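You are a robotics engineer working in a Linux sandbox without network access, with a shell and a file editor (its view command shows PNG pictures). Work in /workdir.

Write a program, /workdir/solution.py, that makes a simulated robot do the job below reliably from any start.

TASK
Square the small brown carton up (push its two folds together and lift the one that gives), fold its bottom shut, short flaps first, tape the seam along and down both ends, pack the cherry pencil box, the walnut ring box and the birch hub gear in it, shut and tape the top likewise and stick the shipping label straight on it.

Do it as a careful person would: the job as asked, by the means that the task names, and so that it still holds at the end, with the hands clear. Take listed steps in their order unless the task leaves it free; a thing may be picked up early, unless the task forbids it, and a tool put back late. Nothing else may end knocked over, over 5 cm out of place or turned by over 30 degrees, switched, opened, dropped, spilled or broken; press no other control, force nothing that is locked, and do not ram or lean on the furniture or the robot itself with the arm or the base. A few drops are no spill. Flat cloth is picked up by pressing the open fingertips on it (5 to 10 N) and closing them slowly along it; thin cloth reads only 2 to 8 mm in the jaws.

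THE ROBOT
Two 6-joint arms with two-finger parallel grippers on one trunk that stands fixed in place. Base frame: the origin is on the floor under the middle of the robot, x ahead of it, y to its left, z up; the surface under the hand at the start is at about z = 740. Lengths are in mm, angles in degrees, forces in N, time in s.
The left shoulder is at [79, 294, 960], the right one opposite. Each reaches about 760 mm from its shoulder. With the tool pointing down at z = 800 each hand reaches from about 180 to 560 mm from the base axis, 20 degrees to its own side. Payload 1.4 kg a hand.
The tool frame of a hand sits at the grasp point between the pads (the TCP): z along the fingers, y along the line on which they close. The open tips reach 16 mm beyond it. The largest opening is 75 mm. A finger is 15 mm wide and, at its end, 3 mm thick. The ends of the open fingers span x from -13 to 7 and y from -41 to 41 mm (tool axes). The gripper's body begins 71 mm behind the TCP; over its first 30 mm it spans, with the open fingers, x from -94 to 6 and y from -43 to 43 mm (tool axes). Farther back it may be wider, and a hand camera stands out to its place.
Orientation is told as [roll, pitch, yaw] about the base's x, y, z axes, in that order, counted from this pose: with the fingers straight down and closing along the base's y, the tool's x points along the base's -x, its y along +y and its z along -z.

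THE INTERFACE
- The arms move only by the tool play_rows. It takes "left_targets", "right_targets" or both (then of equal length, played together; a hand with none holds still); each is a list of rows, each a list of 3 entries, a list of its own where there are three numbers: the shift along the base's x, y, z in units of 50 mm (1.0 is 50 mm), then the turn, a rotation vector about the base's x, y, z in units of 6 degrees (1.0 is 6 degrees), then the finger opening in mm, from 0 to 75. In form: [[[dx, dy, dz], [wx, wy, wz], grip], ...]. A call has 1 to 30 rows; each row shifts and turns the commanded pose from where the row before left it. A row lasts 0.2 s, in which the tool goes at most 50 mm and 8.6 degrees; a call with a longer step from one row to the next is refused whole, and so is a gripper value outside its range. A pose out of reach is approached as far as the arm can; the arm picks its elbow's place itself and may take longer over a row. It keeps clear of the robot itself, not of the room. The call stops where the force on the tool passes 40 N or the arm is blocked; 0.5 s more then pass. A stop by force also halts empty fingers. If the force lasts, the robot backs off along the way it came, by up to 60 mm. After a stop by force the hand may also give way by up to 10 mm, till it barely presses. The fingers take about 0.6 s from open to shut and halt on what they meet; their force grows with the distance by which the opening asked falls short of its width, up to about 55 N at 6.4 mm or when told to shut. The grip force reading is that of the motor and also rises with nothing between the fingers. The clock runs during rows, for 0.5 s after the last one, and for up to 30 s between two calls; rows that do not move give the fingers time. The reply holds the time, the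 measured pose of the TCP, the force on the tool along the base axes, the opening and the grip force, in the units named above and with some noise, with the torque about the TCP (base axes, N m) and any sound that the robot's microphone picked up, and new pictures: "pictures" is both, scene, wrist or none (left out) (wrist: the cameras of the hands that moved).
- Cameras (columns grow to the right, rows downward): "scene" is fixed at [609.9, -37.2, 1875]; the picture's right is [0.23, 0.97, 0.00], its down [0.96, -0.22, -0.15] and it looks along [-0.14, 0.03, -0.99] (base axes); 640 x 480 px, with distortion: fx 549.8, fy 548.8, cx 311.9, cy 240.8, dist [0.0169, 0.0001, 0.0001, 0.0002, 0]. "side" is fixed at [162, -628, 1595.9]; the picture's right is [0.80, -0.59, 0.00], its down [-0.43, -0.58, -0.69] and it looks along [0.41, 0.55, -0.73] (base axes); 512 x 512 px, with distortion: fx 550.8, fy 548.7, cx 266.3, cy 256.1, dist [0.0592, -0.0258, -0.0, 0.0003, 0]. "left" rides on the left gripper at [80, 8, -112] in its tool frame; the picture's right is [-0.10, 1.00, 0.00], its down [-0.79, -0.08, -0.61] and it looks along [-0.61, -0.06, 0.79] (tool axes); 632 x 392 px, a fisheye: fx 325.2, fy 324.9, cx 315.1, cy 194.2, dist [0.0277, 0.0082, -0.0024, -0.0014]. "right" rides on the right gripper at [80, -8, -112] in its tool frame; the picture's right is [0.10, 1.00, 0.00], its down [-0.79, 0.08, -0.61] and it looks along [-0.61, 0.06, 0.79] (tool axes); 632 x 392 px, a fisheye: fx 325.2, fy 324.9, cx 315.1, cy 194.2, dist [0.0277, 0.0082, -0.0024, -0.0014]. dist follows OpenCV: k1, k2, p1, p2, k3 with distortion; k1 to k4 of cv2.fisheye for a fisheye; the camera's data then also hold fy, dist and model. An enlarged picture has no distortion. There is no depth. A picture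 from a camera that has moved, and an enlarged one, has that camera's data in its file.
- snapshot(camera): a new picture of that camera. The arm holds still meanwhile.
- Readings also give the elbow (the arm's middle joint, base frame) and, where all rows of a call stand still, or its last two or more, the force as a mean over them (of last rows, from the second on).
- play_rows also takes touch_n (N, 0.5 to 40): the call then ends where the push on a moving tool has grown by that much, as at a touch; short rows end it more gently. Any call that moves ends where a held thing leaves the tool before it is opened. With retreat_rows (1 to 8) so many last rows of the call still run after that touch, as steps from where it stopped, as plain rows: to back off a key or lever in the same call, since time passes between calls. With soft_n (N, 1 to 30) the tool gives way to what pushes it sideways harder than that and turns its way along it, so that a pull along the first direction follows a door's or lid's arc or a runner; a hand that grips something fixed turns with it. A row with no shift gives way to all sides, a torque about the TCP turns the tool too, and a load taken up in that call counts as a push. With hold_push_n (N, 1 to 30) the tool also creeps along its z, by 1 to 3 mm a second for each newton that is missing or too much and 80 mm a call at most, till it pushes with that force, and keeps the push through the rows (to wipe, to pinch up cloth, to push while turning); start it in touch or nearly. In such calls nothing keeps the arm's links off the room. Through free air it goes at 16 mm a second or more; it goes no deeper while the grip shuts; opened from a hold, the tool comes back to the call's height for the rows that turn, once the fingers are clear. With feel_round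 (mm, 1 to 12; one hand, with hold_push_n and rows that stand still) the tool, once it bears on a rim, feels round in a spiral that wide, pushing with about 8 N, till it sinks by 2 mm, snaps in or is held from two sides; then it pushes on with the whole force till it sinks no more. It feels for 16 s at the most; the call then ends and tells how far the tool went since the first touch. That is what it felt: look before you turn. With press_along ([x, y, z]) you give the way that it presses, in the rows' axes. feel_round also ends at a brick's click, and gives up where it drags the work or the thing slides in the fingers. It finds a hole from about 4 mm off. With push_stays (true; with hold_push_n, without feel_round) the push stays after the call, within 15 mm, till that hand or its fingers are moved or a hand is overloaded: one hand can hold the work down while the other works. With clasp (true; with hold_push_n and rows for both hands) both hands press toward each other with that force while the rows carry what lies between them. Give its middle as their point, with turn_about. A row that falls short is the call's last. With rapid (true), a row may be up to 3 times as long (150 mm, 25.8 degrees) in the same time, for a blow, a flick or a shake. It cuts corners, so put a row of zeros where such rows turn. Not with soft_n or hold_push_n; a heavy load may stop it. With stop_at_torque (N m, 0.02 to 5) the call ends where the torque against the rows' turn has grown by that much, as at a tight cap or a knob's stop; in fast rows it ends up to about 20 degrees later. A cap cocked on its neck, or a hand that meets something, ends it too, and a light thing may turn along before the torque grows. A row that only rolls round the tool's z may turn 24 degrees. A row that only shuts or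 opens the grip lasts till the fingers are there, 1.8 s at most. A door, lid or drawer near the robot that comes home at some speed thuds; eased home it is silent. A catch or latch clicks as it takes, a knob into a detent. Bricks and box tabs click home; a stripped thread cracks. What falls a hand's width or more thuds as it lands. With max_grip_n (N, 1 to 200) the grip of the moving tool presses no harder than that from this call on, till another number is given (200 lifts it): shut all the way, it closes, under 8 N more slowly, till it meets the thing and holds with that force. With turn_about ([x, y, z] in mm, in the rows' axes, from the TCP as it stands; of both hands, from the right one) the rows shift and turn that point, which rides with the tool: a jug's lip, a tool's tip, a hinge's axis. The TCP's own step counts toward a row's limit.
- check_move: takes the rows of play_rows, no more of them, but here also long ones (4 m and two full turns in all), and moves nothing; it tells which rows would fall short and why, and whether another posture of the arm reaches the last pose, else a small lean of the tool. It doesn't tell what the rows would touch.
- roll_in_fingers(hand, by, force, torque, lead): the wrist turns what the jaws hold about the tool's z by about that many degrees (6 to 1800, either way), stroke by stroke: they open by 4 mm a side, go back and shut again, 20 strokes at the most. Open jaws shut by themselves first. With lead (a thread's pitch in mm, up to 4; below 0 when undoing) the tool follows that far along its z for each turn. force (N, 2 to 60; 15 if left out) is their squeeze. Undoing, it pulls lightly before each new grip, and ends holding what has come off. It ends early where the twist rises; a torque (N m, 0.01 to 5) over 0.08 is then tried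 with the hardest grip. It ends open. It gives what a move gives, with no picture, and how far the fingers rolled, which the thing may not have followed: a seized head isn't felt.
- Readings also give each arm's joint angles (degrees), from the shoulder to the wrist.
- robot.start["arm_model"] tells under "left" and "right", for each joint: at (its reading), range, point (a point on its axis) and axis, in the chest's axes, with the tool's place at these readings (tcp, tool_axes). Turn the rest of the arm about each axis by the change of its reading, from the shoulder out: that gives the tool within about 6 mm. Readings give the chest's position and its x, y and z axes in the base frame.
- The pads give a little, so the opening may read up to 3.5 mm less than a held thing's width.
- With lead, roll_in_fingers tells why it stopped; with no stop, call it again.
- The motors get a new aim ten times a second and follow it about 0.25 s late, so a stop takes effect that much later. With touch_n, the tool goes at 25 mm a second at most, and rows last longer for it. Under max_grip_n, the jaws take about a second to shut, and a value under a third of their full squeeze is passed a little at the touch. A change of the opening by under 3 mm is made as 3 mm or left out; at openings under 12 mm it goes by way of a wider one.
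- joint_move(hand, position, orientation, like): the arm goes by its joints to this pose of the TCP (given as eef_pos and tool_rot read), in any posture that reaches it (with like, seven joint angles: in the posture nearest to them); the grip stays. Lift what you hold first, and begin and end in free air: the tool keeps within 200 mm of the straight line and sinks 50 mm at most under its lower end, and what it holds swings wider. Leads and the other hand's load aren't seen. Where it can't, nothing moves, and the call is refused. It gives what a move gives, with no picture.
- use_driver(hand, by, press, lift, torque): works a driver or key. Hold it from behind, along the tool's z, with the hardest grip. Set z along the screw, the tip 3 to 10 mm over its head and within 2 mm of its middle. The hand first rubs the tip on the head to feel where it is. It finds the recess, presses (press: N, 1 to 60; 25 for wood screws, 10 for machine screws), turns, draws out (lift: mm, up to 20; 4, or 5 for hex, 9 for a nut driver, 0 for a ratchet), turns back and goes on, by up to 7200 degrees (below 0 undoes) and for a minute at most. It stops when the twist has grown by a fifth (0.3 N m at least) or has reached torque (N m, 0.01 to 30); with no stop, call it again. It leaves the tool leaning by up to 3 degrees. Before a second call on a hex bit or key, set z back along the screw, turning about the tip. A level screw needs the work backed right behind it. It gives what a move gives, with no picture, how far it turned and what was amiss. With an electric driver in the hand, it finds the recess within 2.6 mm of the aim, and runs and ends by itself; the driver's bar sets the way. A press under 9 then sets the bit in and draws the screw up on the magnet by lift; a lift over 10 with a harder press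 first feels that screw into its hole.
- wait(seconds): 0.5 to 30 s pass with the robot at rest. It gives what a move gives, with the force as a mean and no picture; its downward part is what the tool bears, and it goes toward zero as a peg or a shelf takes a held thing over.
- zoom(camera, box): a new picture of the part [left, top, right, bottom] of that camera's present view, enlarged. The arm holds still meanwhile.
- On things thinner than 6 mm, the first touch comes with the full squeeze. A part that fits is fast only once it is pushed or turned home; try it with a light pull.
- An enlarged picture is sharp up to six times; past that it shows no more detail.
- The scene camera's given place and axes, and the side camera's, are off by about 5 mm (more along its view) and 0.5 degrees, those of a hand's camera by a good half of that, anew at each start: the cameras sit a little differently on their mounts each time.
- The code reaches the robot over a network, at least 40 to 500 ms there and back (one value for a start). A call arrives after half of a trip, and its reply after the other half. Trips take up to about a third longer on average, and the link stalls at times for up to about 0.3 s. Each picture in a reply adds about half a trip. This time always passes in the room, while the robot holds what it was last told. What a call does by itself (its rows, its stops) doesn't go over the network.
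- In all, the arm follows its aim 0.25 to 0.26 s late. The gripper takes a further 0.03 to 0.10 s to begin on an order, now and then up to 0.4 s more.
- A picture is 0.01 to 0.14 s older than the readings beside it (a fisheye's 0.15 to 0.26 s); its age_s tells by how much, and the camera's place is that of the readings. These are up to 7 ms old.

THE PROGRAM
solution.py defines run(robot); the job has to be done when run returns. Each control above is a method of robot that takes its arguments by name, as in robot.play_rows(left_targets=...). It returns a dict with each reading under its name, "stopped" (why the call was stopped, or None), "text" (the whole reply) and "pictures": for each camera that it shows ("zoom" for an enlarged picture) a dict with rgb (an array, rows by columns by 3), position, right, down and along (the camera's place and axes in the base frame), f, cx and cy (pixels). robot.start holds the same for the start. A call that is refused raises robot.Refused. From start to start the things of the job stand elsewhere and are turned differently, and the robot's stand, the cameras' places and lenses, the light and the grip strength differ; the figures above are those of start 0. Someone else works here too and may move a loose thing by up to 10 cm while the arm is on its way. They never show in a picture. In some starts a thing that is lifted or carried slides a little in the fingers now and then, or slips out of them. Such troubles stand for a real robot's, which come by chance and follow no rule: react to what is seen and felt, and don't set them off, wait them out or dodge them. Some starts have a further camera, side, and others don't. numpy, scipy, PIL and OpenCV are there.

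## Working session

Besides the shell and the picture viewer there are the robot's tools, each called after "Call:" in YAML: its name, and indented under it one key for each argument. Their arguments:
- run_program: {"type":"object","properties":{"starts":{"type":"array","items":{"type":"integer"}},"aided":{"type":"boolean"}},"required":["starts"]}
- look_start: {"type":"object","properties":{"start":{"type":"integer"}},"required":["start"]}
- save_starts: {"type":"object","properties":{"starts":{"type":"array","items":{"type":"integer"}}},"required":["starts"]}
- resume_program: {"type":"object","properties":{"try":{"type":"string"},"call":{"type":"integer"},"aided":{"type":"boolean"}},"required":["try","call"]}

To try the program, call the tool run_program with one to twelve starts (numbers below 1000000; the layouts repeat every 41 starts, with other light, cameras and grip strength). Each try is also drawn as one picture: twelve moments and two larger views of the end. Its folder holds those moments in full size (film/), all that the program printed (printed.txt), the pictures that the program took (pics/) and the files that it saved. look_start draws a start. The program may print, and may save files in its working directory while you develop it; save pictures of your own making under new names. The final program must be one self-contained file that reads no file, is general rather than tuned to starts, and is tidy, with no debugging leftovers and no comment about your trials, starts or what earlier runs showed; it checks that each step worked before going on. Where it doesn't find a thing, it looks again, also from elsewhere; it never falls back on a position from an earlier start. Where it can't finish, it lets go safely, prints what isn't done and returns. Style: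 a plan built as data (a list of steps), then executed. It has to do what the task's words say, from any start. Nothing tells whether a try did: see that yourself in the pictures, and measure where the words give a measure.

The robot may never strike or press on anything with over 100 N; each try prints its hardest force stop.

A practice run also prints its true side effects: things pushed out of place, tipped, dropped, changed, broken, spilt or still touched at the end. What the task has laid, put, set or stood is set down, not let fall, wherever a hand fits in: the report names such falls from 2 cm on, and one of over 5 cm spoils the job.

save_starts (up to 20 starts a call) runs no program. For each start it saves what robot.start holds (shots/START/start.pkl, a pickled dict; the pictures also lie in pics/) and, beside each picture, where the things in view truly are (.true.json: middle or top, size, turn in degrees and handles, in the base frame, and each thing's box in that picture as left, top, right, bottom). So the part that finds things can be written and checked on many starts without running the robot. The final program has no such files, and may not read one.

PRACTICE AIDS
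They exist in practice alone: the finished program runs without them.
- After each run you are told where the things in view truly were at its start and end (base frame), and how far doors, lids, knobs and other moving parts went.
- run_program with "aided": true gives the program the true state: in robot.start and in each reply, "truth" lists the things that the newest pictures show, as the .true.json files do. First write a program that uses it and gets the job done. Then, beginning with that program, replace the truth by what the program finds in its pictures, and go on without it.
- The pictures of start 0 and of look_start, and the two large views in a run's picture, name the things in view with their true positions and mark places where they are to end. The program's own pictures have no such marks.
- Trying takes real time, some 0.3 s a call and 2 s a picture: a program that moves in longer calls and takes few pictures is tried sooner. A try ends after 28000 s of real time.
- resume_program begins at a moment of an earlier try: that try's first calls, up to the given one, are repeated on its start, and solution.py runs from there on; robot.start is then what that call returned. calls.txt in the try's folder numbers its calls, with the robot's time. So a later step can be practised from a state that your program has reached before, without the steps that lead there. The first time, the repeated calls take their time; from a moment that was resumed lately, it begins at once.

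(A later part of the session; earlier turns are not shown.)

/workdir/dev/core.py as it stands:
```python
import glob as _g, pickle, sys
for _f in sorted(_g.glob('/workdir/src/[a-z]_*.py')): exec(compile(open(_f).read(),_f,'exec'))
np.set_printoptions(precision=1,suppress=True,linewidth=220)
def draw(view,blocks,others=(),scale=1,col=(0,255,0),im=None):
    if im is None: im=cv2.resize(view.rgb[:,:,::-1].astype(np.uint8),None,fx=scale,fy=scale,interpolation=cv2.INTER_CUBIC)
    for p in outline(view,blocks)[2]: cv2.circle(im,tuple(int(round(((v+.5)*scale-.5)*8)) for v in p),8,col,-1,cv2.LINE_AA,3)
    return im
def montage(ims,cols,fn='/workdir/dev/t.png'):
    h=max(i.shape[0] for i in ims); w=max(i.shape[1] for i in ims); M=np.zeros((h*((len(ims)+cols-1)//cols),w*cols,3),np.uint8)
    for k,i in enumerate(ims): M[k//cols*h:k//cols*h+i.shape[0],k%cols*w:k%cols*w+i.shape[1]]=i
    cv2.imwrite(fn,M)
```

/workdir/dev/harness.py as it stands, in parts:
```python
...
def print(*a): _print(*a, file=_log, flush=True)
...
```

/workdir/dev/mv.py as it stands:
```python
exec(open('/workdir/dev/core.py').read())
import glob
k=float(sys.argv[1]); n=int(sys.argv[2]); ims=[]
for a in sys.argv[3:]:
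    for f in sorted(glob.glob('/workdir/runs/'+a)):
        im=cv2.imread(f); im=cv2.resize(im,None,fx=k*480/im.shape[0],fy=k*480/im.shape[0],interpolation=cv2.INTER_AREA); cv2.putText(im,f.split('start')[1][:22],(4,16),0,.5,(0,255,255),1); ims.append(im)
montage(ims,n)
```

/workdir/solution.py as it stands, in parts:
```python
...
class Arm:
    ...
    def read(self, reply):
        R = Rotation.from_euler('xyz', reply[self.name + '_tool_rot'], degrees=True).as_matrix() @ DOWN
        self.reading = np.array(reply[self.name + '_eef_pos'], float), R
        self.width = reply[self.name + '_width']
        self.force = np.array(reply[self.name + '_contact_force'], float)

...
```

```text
truly, parts that move: small brown carton back bottom flap turns from 90 (shut) to 0 (open) degrees: 0 at the start, -20.6 to 90.3 on the way, 90 at the end; small brown carton front bottom flap turns from 90 (shut) to 0 (open) degrees: 0 at the start, -6.2 to 90.4 on the way, 90 at the end; small brown carton back wall turns from 90 (shut) to 0 (open) degrees: 178 at the start, 45 to 178 on the way, 90.5 at the end; small brown carton left bottom flap turns from 90 (shut) to 0 (open) degrees: 0 at the start, -5.9 to 166.1 on the way, 89.7 at the end; small brown carton right bottom flap turns from 90 (shut) to 0 (open) degrees: -0 at the start, -5.6 to 101.8 on the way, 89.7 at the end; small brown carton left wall turns from 90 (shut) to 0 (open) degrees: 2 at the start, 2 to 135 on the way, 89.5 at the end; small brown carton right wall turns from 90 (shut) to 0 (open) degrees: 2 at the start, 2 to 135 on the way, 89.5 at the end; small brown carton back top flap turns from 90 (shut) to 0 (open) degrees: 0 at the start, -1.1 to 90.4 on the way, 89.9 at the end
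The label is 0.8 degrees off straight.
The carton is packed, taped and labelled.

start 127: the program ran to its end; ended at 1376 s after 790 calls; force stops 0; side effects: none; picture: runs/114_start127/film.png
truly, at the start (base frame, mm): small brown carton middle [384.0, -84.0, 742.0], turned -70.0 degrees; cherry pencil box middle [386.0, 251.0, 757.0], turned -142.0 degrees; small brown carton inside top [343.0, -99.0, 818.0], turned -70.0 degrees; walnut ring box middle [572.0, 125.0, 760.0], turned -136.0 degrees; birch hub gear middle [342.0, 96.0, 754.0], turned 37.0 degrees; shipping label middle [619.0, -450.0, 815.0], turned -78.0 degrees; small brown carton back bottom flap middle [352.0, -255.0, 751.0], turned to 0.0 degrees (shut 90.0, open 0.0); small brown carton right bottom flap middle [368.0, -287.0, 744.0], turned to -0.0 degrees (shut 90.0, open 0.0); small brown carton back wall middle [436.0, -225.0, 751.0], turned to 178.0 degrees (shut 90.0, open 0.0); small brown carton front bottom flap middle [301.0, -114.0, 742.0], turned to 0.0 degrees (shut 90.0, open 0.0); small brown carton left bottom flap middle [293.0, -80.0, 748.0], turned to 0.0 degrees (shut 90.0, open 0.0); small brown carton left wall middle [372.0, -51.0, 748.0], turned to 2.0 degrees (shut 90.0, open 0.0); small brown carton left top flap middle [452.0, -22.0, 748.0], turned to 0.0 degrees (shut 90.0, open 0.0); small brown carton back top flap middle [519.0, -194.0, 751.0], turned to 0.0 degrees (shut 90.0, open 0.0); small brown carton front top flap middle [468.0, -53.0, 742.0], turned to 0.0 degrees (shut 90.0, open 0.0); red tape gun middle [434.0, -547.0, 769.0], turned 6.0 degrees
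truly, at the end (base frame, mm): small brown carton middle [478.0, 12.0, 792.0], turned -40.0 degrees; cherry pencil box middle [433.0, -89.0, 764.0], turned 140.0 degrees; small brown carton inside top [429.0, -47.0, 748.0], turned -40.0 degrees; walnut ring box middle [459.0, -31.0, 765.0], turned -138.0 degrees; birch hub gear middle [505.0, -73.0, 761.0], turned -99.0 degrees; shipping label middle [454.0, -19.0, 845.0], turned 50.0 degrees; small brown carton back top flap middle [408.0, -80.0, 843.0], turned to 89.9 degrees (shut 90.0, open 0.0); small brown carton back wall middle [384.0, -109.0, 792.0], turned to 92.1 degrees (shut 90.0, open 0.0); small brown carton right top flap middle [487.0, -97.0, 839.0], turned to 90.0 degrees (shut 90.0, open 0.0); red tape gun middle [435.0, -548.0, 769.0], turned 6.0 degrees; small brown carton right wall middle [517.0, -120.0, 792.0], turned to 87.9 degrees (shut 90.0, open 0.0); small brown carton left top flap middle [375.0, 0.0, 837.0], turned to 93.2 degrees (shut 90.0, open 0.0); small brown carton front top flap middle [454.0, -17.0, 843.0], turned to 90.3 degrees (shut 90.0, open 0.0); small brown carton left wall middle [345.0, 23.0, 792.0], turned to 87.9 degrees (shut 90.0, open 0.0); small brown carton back bottom flap middle [408.0, -80.0, 742.0], turned to 90.0 degrees (shut 90.0, open 0.0); small brown carton right bottom flap middle [487.0, -96.0, 745.0], turned to 89.7 degrees (shut 90.0, open 0.0)
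truly, parts that move: small brown carton back bottom flap turns from 90 (shut) to 0 (open) degrees: 0 at the start, -21.7 to 90.3 on the way, 90 at the end; small brown carton right bottom flap turns from 90 (shut) to 0 (open) degrees: -0 at the start, -5.7 to 103 on the way, 89.7 at the end; small brown carton back wall turns from 90 (shut) to 0 (open) degrees: 178 at the start, 45 to 178 on the way, 92.1 at the end; small brown carton front bottom flap turns from 90 (shut) to 0 (open) degrees: 0 at the start, -3.6 to 90.4 on the way, 90 at the end; small brown carton left bottom flap turns from 90 (shut) to 0 (open) degrees: 0 at the start, -5.8 to 166.8 on the way, 89.7 at the end; small brown carton left wall turns from 90 (shut) to 0 (open) degrees: 2 at the start, 2 to 135 on the way, 87.9 at the end; small brown carton left top flap turns from 90 (shut) to 0 (open) degrees: 0 at the start, -1.4 to 167.2 on the way, 93.2 at the end; small brown carton back top flap turns from 90 (shut) to 0 (open) degrees: 0 at the start, -1.2 to 90.4 on the way, 89.9 at the end
The label is 0.0 degrees off straight.
The carton is packed, taped and labelled.

start 128: the program ran to its end; ended at 1255 s after 777 calls; force stops 0; side effects: none; picture: runs/114_start128/film.png
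truly, at the start (base frame, mm): cherry pencil box middle [310.0, 231.0, 757.0], turned 133.0 degrees; small brown carton inside top [359.0, -48.0, 818.0], turned -82.0 degrees; walnut ring box middle [244.0, 106.0, 760.0], turned 24.0 degrees; birch hub gear middle [506.0, 180.0, 754.0], turned -45.0 degrees; shipping label middle [509.0, -378.0, 815.0], turned -66.0 degrees; small brown carton front bottom flap middle [315.0, -54.0, 742.0], turned to 0.0 degrees (shut 90.0, open 0.0); small brown carton left bottom flap middle [314.0, -19.0, 748.0], turned to 0.0 degrees (shut 90.0, open 0.0); small brown carton back bottom flap middle [336.0, -202.0, 751.0], turned to 0.0 degrees (shut 90.0, open 0.0); small brown carton left wall middle [398.0, -7.0, 748.0], turned to 2.0 degrees (shut 90.0, open 0.0); small brown carton right bottom flap middle [345.0, -237.0, 744.0], turned to -0.0 degrees (shut 90.0, open 0.0); small brown carton back wall middle [424.0, -190.0, 751.0], turned to 178.0 degrees (shut 90.0, open 0.0); small brown carton right wall middle [429.0, -225.0, 744.0], turned to 2.0 degrees (shut 90.0, open 0.0); small brown carton left top flap middle [482.0, 6.0, 748.0], turned to 0.0 degrees (shut 90.0, open 0.0); small brown carton front top flap middle [491.0, -29.0, 742.0], turned to 0.0 degrees (shut 90.0, open 0.0); small brown carton back top flap middle [512.0, -177.0, 751.0], turned to 0.0 degrees (shut 90.0, open 0.0)
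truly, at the end (base frame, mm): small brown carton middle [476.0, 2.0, 792.0], turned -41.0 degrees; cherry pencil box middle [428.0, -99.0, 764.0], turned 139.0 degrees; small brown carton inside top [426.0, -57.0, 748.0], turned -41.0 degrees; walnut ring box middle [459.0, -41.0, 765.0], turned -134.0 degrees; birch hub gear middle [505.0, -86.0, 761.0], turned 171.0 degrees; shipping label middle [440.0, -24.0, 846.0], turned 51.0 degrees; small brown carton back top flap middle [403.0, -89.0, 843.0], turned to 89.9 degrees (shut 90.0, open 0.0); label feeder middle [533.0, -368.0, 777.0], turned -66.0 degrees; small brown carton back wall middle [379.0, -118.0, 792.0], turned to 91.6 degrees (shut 90.0, open 0.0); small brown carton right top flap middle [482.0, -107.0, 839.0], turned to 90.0 degrees (shut 90.0, open 0.0); red tape gun middle [418.0, -552.0, 769.0], turned 4.0 degrees; small brown carton right wall middle [512.0, -131.0, 792.0], turned to 88.4 degrees (shut 90.0, open 0.0); small brown carton front top flap middle [451.0, -27.0, 843.0], turned to 90.3 degrees (shut 90.0, open 0.0); small brown carton left top flap middle [372.0, -9.0, 837.0], turned to 92.6 degrees (shut 90.0, open 0.0); small brown carton left wall middle [342.0, 15.0, 792.0], turned to 88.4 degrees (shut 90.0, open 0.0); small brown carton back bottom flap middle [403.0, -89.0, 742.0], turned to 90.0 degrees (shut 90.0, open 0.0)
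truly, parts that move: small brown carton front bottom flap turns from 90 (shut) to 0 (open) degrees: 0 at the start, -5 to 90.4 on the way, 90 at the end; small brown carton left bottom flap turns from 90 (shut) to 0 (open) degrees: 0 at the start, -5.9 to 166.4 on the way, 89.7 at the end; small brown carton back bottom flap turns from 90 (shut) to 0 (open) degrees: 0 at the start, -21.8 to 90.3 on the way, 90 at the end; small brown carton left wall turns from 90 (shut) to 0 (open) degrees: 2 at the start, 2 to 135 on the way, 88.4 at the end; small brown carton right bottom flap turns from 90 (shut) to 0 (open) degrees: -0 at the start, -5.5 to 99.7 on the way, 89.7 at the end; small brown carton back wall turns from 90 (shut) to 0 (open) degrees: 178 at the start, 45 to 178 on the way, 91.6 at the end; small brown carton right wall turns from 90 (shut) to 0 (open) degrees: 2 at the start, 2 to 135 on the way, 88.4 at the end; small brown carton left top flap turns from 90 (shut) to 0 (open) degrees: 0 at the start, -1.4 to 166.9 on the way, 92.6 at the end
The label is 1.2 degrees off straight.
The carton is packed, taped and labelled.

start 129: the program ran to its end; ended at 1240 s after 776 calls; force stops 0; side effects: none; picture: runs/114_start129/film.png
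truly, at the start (base frame, mm): small brown carton middle [478.0, -82.0, 742.0], turned -47.0 degrees; cherry pencil box middle [651.0, 123.0, 757.0], turned -158.0 degrees; small brown carton inside top [445.0, -113.0, 818.0], turned -47.0 degrees; walnut ring box middle [491.0, 252.0, 760.0], turned -98.0 degrees; birch hub gear middle [512.0, 147.0, 754.0], turned 57.0 degrees; shipping label middle [740.0, -427.0, 815.0], turned -89.0 degrees; small brown carton left bottom flap middle [392.0, -115.0, 748.0], turned to 0.0 degrees (shut 90.0, open 0.0); small brown carton front bottom flap middle [413.0, -143.0, 742.0], turned to 0.0 degrees (shut 90.0, open 0.0); small brown carton left wall middle [454.0, -57.0, 748.0], turned to 2.0 degrees (shut 90.0, open 0.0); small brown carton back bottom flap middle [516.0, -253.0, 751.0], turned to 0.0 degrees (shut 90.0, open 0.0); small brown carton right bottom flap middle [542.0, -275.0, 744.0], turned to -0.0 degrees (shut 90.0, open 0.0); small brown carton back wall middle [580.0, -192.0, 751.0], turned to 178.0 degrees (shut 90.0, open 0.0); small brown carton left top flap middle [516.0, 1.0, 748.0], turned to 0.0 degrees (shut 90.0, open 0.0); small brown carton right wall middle [605.0, -218.0, 744.0], turned to 2.0 degrees (shut 90.0, open 0.0); small brown carton front top flap middle [543.0, -22.0, 742.0], turned to 0.0 degrees (shut 90.0, open 0.0); small brown carton back top flap middle [645.0, -131.0, 751.0], turned to 0.0 degrees (shut 90.0, open 0.0)
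truly, at the end (base frame, mm): small brown carton middle [483.0, 8.0, 792.0], turned -41.0 degrees; cherry pencil box middle [427.0, -90.0, 764.0], turned 139.0 degrees; small brown carton inside top [432.0, -49.0, 748.0], turned -41.0 degrees; walnut ring box middle [452.0, -35.0, 764.0], turned -137.0 degrees; birch hub gear middle [504.0, -74.0, 761.0], turned -72.0 degrees; shipping label middle [457.0, -15.0, 845.0], turned 48.0 degrees; small brown carton back top flap middle [409.0, -81.0, 843.0], turned to 89.9 degrees (shut 90.0, open 0.0); small brown carton back wall middle [384.0, -109.0, 792.0], turned to 91.5 degrees (shut 90.0, open 0.0); small brown carton right top flap middle [488.0, -100.0, 839.0], turned to 90.0 degrees (shut 90.0, open 0.0); small brown carton right wall middle [517.0, -125.0, 792.0], turned to 88.5 degrees (shut 90.0, open 0.0); red tape gun middle [506.0, -529.0, 769.0], turned 37.0 degrees; small brown carton front top flap middle [457.0, -20.0, 843.0], turned to 90.3 degrees (shut 90.0, open 0.0); small brown carton left top flap middle [379.0, -1.0, 837.0], turned to 92.9 degrees (shut 90.0, open 0.0); small brown carton left wall middle [349.0, 23.0, 792.0], turned to 88.5 degrees (shut 90.0, open 0.0); small brown carton back bottom flap middle [409.0, -81.0, 742.0], turned to 90.0 degrees (shut 90.0, open 0.0); small brown carton right bottom flap middle [488.0, -100.0, 745.0], turned to 89.7 degrees (shut 90.0, open 0.0)
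truly, parts that move: small brown carton left bottom flap turns from 90 (shut) to 0 (open) degrees: 0 at the start, -6 to 167.1 on the way, 89.7 at the end; small brown carton front bottom flap turns from 90 (shut) to 0 (open) degrees: 0 at the start, -4 to 90.4 on the way, 90 at the end; small brown carton left wall turns from 90 (shut) to 0 (open) degrees: 2 at the start, 2 to 135 on the way, 88.5 at the end; small brown carton back bottom flap turns from 90 (shut) to 0 (open) degrees: 0 at the start, -22.9 to 90.3 on the way, 90 at the end; small brown carton right bottom flap turns from 90 (shut) to 0 (open) degrees: -0 at the start, -5.5 to 104.4 on the way, 89.7 at the end; small brown carton back wall turns from 90 (shut) to 0 (open) degrees: 178 at the start, 45 to 178 on the way, 91.5 at the end; small brown carton left top flap turns from 90 (shut) to 0 (open) degrees: 0 at the start, -1.4 to 167.3 on the way, 92.9 at the end; small brown carton right wall turns from 90 (shut) to 0 (open) degrees: 2 at the start, 2 to 135 on the way, 88.5 at the end
The label is 0.2 degrees off straight.
The carton is packed, taped and labelled.

start 130: the program ran to its end; ended at 1328 s after 830 calls; force stops 0; side effects: none; picture: runs/114_start130/film.png
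truly, at the start (base frame, mm): small brown carton middle [365.0, 12.0, 742.0], turned 25.0 degrees; cherry pencil box middle [290.0, 245.0, 757.0], turned -68.0 degrees; small brown carton inside top [384.0, -28.0, 818.0], turned 25.0 degrees; walnut ring box middle [412.0, 417.0, 760.0], turned 66.0 degrees; birch hub gear middle [614.0, 164.0, 754.0], turned -164.0 degrees; shipping label middle [526.0, -303.0, 815.0], turned -100.0 degrees; small brown carton left bottom flap middle [369.0, -80.0, 748.0], turned to 0.0 degrees (shut 90.0, open 0.0); small brown carton left wall middle [333.0, -2.0, 748.0], turned to 2.0 degrees (shut 90.0, open 0.0); small brown carton front bottom flap middle [402.0, -68.0, 742.0], turned to 0.0 degrees (shut 90.0, open 0.0); small brown carton left top flap middle [297.0, 75.0, 748.0], turned to 0.0 degrees (shut 90.0, open 0.0); small brown carton front top flap middle [328.0, 93.0, 742.0], turned to 0.0 degrees (shut 90.0, open 0.0); small brown carton back top flap middle [464.0, 156.0, 751.0], turned to 0.0 degrees (shut 90.0, open 0.0); small brown carton back bottom flap middle [538.0, -5.0, 751.0], turned to 0.0 degrees (shut 90.0, open 0.0); small brown carton back wall middle [501.0, 75.0, 751.0], turned to 178.0 degrees (shut 90.0, open 0.0); label feeder middle [551.0, -308.0, 777.0], turned -100.0 degrees; red tape gun middle [395.0, -476.0, 769.0], turned 2.0 degrees
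truly, at the end (base frame, mm): small brown carton middle [474.0, 8.0, 792.0], turned -40.0 degrees; cherry pencil box middle [428.0, -93.0, 764.0], turned 140.0 degrees; small brown carton inside top [425.0, -51.0, 748.0], turned -40.0 degrees; walnut ring box middle [454.0, -35.0, 765.0], turned -45.0 degrees; birch hub gear middle [502.0, -77.0, 761.0], turned 80.0 degrees; shipping label middle [454.0, -36.0, 845.0], turned -131.0 degrees; red tape gun middle [396.0, -478.0, 769.0], turned 2.0 degrees; small brown carton back top flap middle [404.0, -84.0, 843.0], turned to 89.9 degrees (shut 90.0, open 0.0); small brown carton back wall middle [380.0, -113.0, 792.0], turned to 92.3 degrees (shut 90.0, open 0.0); small brown carton right top flap middle [482.0, -101.0, 839.0], turned to 90.0 degrees (shut 90.0, open 0.0); label feeder middle [551.0, -308.0, 777.0], turned -100.0 degrees; small brown carton right wall middle [512.0, -125.0, 792.0], turned to 87.7 degrees (shut 90.0, open 0.0); small brown carton left top flap middle [371.0, -4.0, 837.0], turned to 93.7 degrees (shut 90.0, open 0.0); small brown carton front top flap middle [449.0, -21.0, 843.0], turned to 90.3 degrees (shut 90.0, open 0.0); small brown carton left wall middle [341.0, 19.0, 792.0], turned to 87.7 degrees (shut 90.0, open 0.0); small brown carton back bottom flap middle [404.0, -84.0, 742.0], turned to 90.0 degrees (shut 90.0, open 0.0)
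truly, parts that move: small brown carton left bottom flap turns from 90 (shut) to 0 (open) degrees: 0 at the start, -6.1 to 167.8 on the way, 89.7 at the end; small brown carton left wall turns from 90 (shut) to 0 (open) degrees: 2 at the start, 2 to 135 on the way, 87.7 at the end; small brown carton front bottom flap turns from 90 (shut) to 0 (open) degrees: 0 at the start, -4.3 to 90.4 on the way, 90 at the end; small brown carton left top flap turns from 90 (shut) to 0 (open) degrees: 0 at the start, -1.4 to 168.8 on the way, 93.7 at the end; small brown carton front top flap turns from 90 (shut) to 0 (open) degrees: 0 at the start, -0.4 to 90.4 on the way, 90.3 at the end; small brown carton back top flap turns from 90 (shut) to 0 (open) degrees: 0 at the start, -1.1 to 90.4 on the way, 89.9 at the end; small brown carton back bottom flap turns from 90 (shut) to 0 (open) degrees: 0 at the start, -20.9 to 90.3 on the way, 90 at the end; small brown carton back wall turns from 90 (shut) to 0 (open) degrees: 178 at the start, 45 to 178 on the way, 92.3 at the end
The label is 1.0 degrees off straight.
The carton is packed, taped and labelled.
```

```bash
cd /workdir && md5sum solution.py final_v4.py && ls runs/114_start122 runs/114_start122/film && tail -40 runs/114_start122/printed.txt && python3 dev/mv.py 0.9 3 '114_start121/film/11*' '114_start123/film/11*' '114_start124/film/11*' '114_start125/film/11*' '114_start126/film/11*' '114_start127/film/11*' '114_start128/film/11*' '114_start129/film/11*' '114_start130/film/11*'
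```

```text
7bc2f69a506af8fddd265102324d04ba  solution.py
7bc2f69a506af8fddd265102324d04ba  final_v4.py
runs/114_start122:
calls.txt
film
film.png
pics
printed.txt
solution.py

runs/114_start122/film:
00_0s.png
01_40s.png
02_95s.png
03_134s.png
04_215s.png
05_300s.png
06_466s.png
07_643s.png
08_733s.png
09_818s.png
10_927s.png
11_1012s.png
Could not move the goods out of the way: the move was cut short: stopped in row 5 (left hand): the held thing left the tool; the commanded pose is now the measured one.
Could not fold the bottom shut, short flaps first, and start the tape: the move was cut short: stopped in row 6 (right hand): the held thing left the tool; the commanded pose is now the measured one.
Could not fold the bottom shut, short flaps first, and start the tape: the tape gun is not to be seen.
Could not fold the bottom shut, short flaps first, and start the tape: the tape gun is not to be seen.
Could not fold the bottom shut, short flaps first, and start the tape: the tape gun is not to be seen.
Not done: fold the bottom shut, short flaps first, and start the tape; tape the bottom's seam along and down both ends; lay the tape gun down; see that the bottom stays shut; turn the carton over; pack the hub gear; pack the ring box; pack the pencil box; fold the top shut, short flaps first, and start the tape; tape the top's seam along and down both ends; lay the tape gun down; see that the top stays shut; put the tape gun back; turn the carton for the label; take the label off the feeder; lay the label on the carton; press the label down; draw the hands clear.
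```

View /workdir/runs/114_start122/film.png

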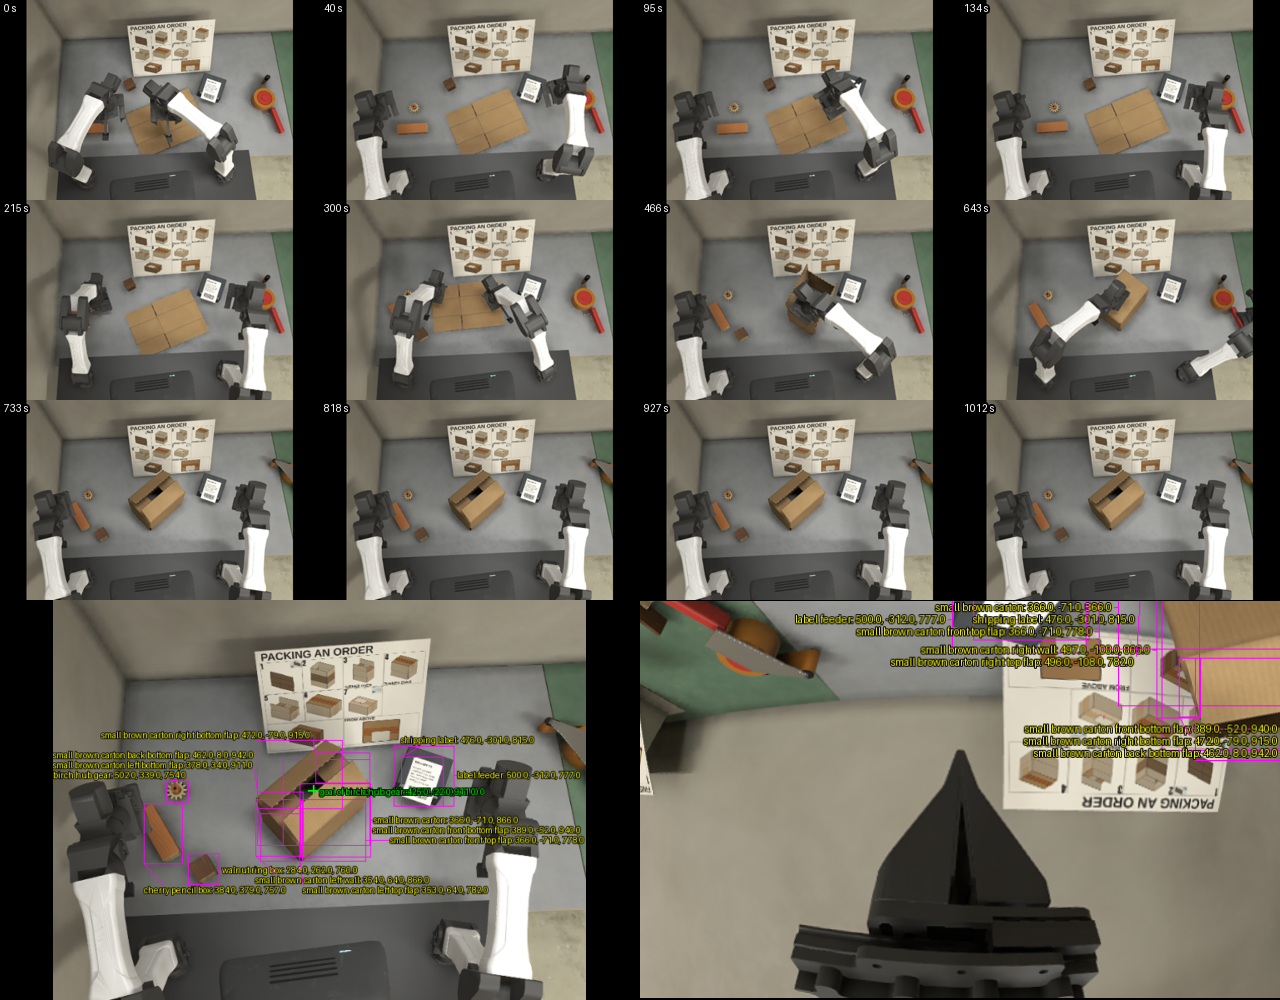

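View /workdir/dev/t.png

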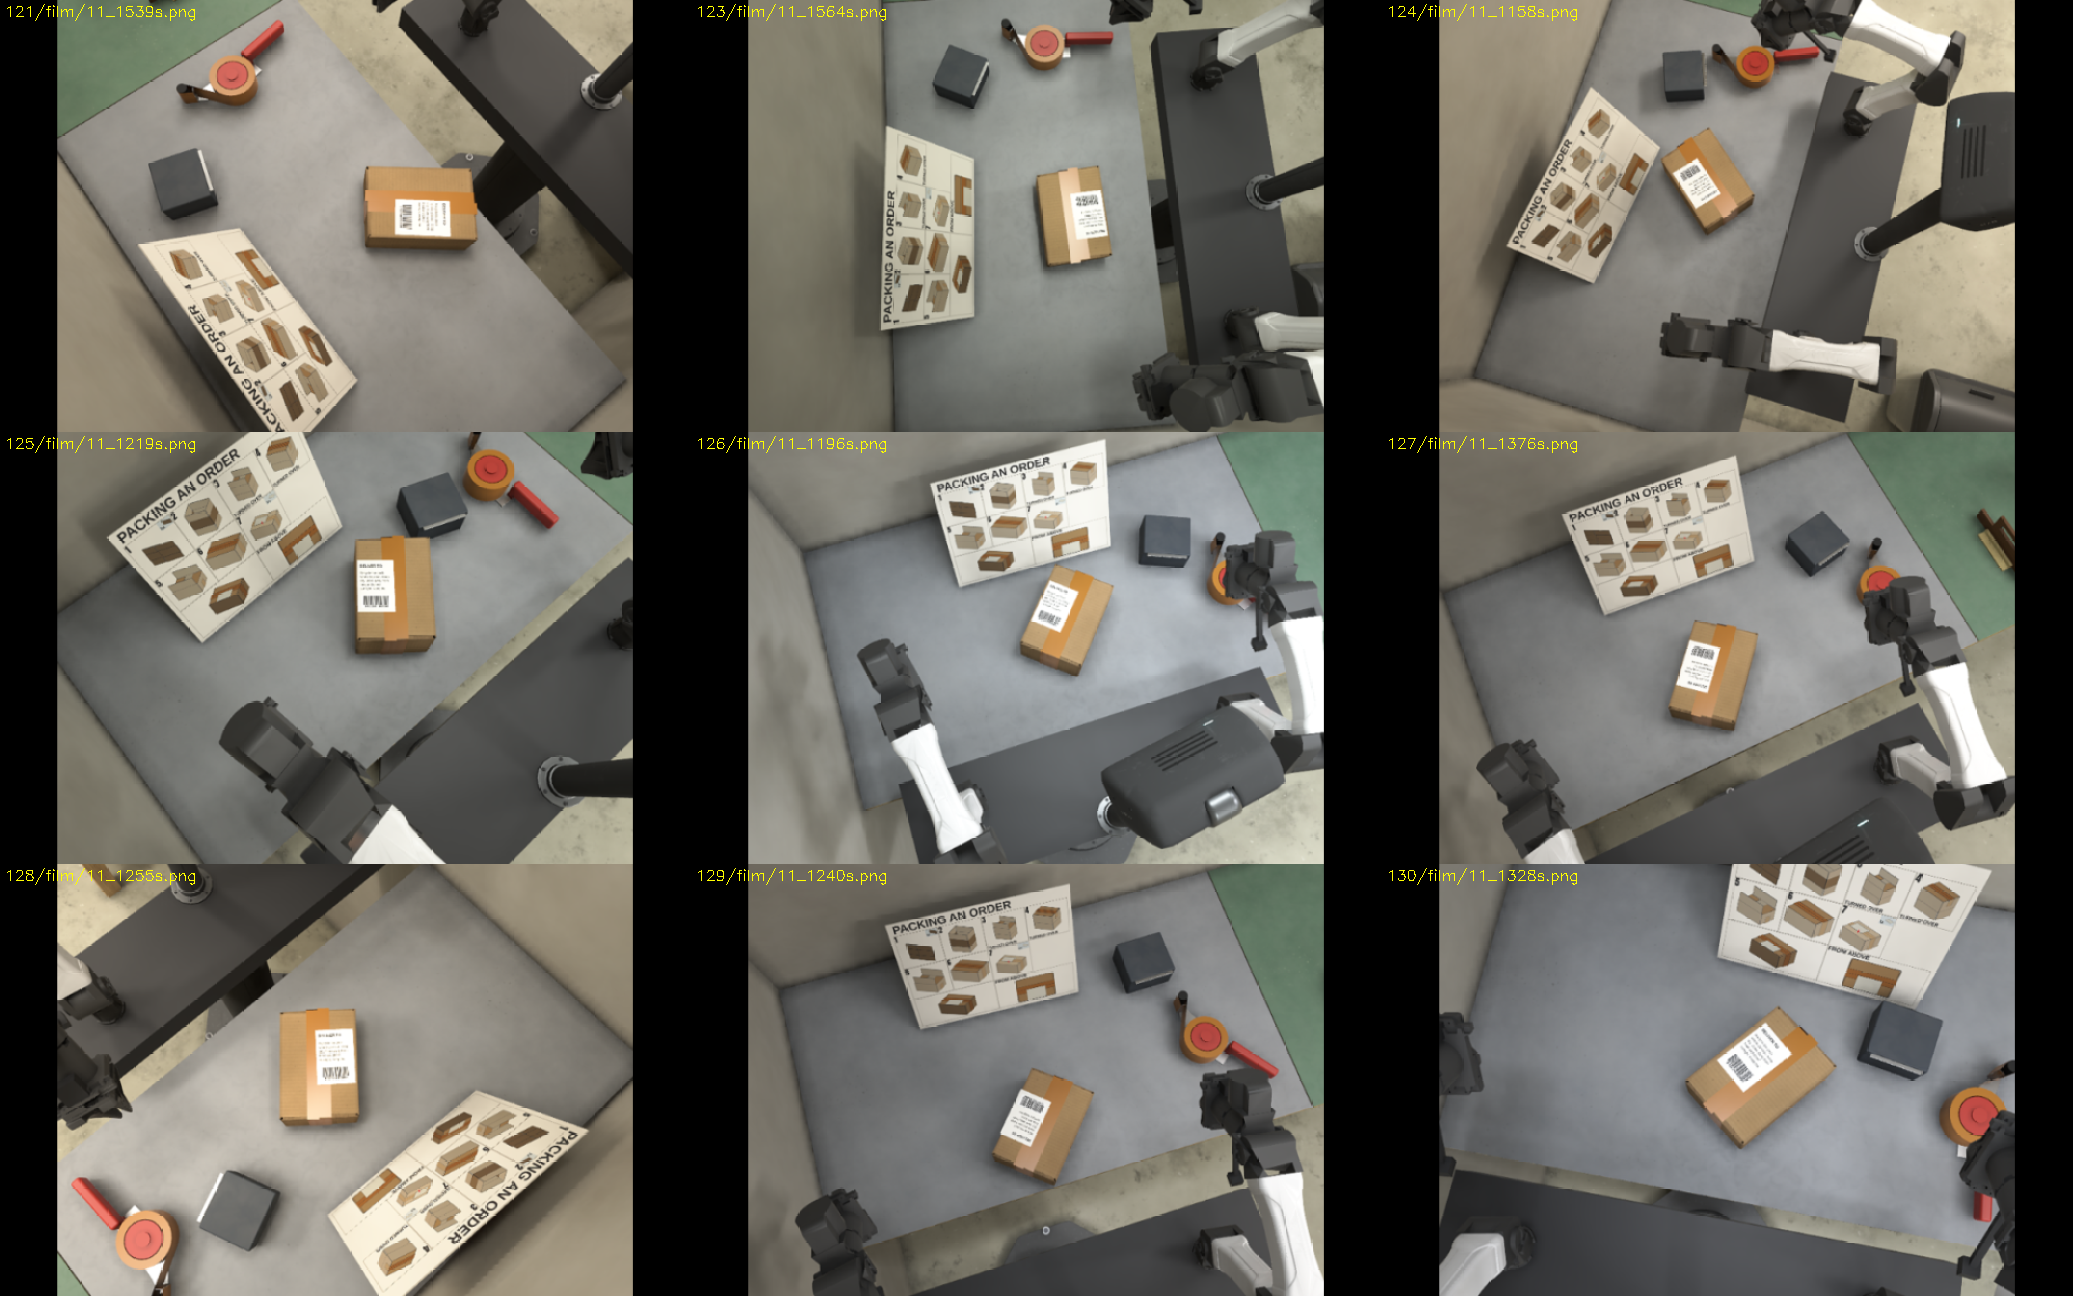

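```bash
cd /workdir && for s in 120 109 121 122 123 124 125 126 127 128 129 130; do echo "== $s"; cut -c1-220 runs/114_start$s/printed.txt | head -12; cmp solution.py runs/114_start$s/solution.py; done; ls runs/114_start122/pics | tail -5
```

```text
== 120
The label is 0.4 degrees off straight.
The carton is packed, taped and labelled.
== 109
The label is 0.7 degrees off straight.
The carton is packed, taped and labelled.
== 121
Could not open the flat carton: the move was cut short: stopped in row 8 (right hand): the arm was blocked; the commanded pose is now the measured one.
The label is 0.8 degrees off straight.
The carton is packed, taped and labelled.
== 122
Could not move the goods out of the way: the move was cut short: stopped in row 5 (left hand): the held thing left the tool; the commanded pose is now the measured one.
Could not fold the bottom shut, short flaps first, and start the tape: the move was cut short: stopped in row 6 (right hand): the held thing left the tool; the commanded pose is now the measured one.
Could not fold the bottom shut, short flaps first, and start the tape: the tape gun is not to be seen.
Could not fold the bottom shut, short flaps first, and start the tape: the tape gun is not to be seen.
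Could not fold the bottom shut, short flaps first, and start the tape: the tape gun is not to be seen.
Not done: fold the bottom shut, short flaps first, and start the tape; tape the bottom's seam along and down both ends; lay the tape gun down; see that the bottom stays shut; turn the carton over; pack the hub gear; pack
== 123
Could not put the tape gun back: the tape gun does not lie at its place.
Could not turn the carton for the label: the move was cut short: stopped in row 4 (left hand): the arm was blocked; the commanded pose is now the measured one.
The label is 0.3 degrees off straight.
The carton is packed, taped and labelled.
== 124
The label is 0.3 degrees off straight.
The carton is packed, taped and labelled.
== 125
The label is 0.2 degrees off straight.
The carton is packed, taped and labelled.
== 126
The label is 0.8 degrees off straight.
The carton is packed, taped and labelled.
== 127
The label is 0.0 degrees off straight.
The carton is packed, taped and labelled.
== 128
The label is 1.2 degrees off straight.
The carton is packed, taped and labelled.
== 129
The label is 0.2 degrees off straight.
The carton is packed, taped and labelled.
== 130
The label is 1.0 degrees off straight.
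The carton is packed, taped and labelled.
594_left.png
598_right.json
598_right.png
601_right.json
601_right.png
```

```bash
cd /workdir && python3 dev/mv.py 1.0 3 '114_start120/film/11*' '114_start109/film/11*' '114_start122/film/11*' && python3 -c "import ast;ast.parse(open('solution.py').read());print('parses')"
```

```text
parses
```

View /workdir/dev/t.png

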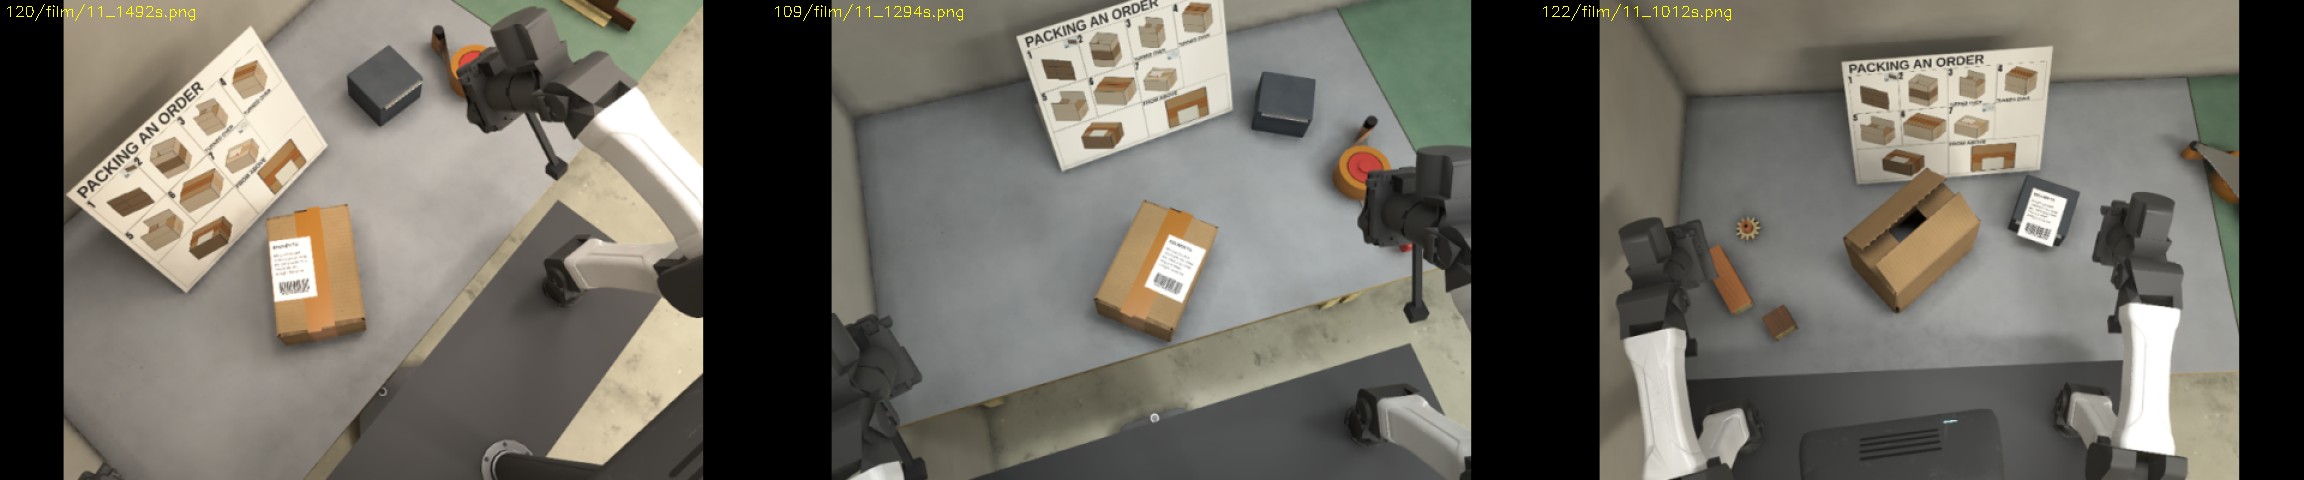

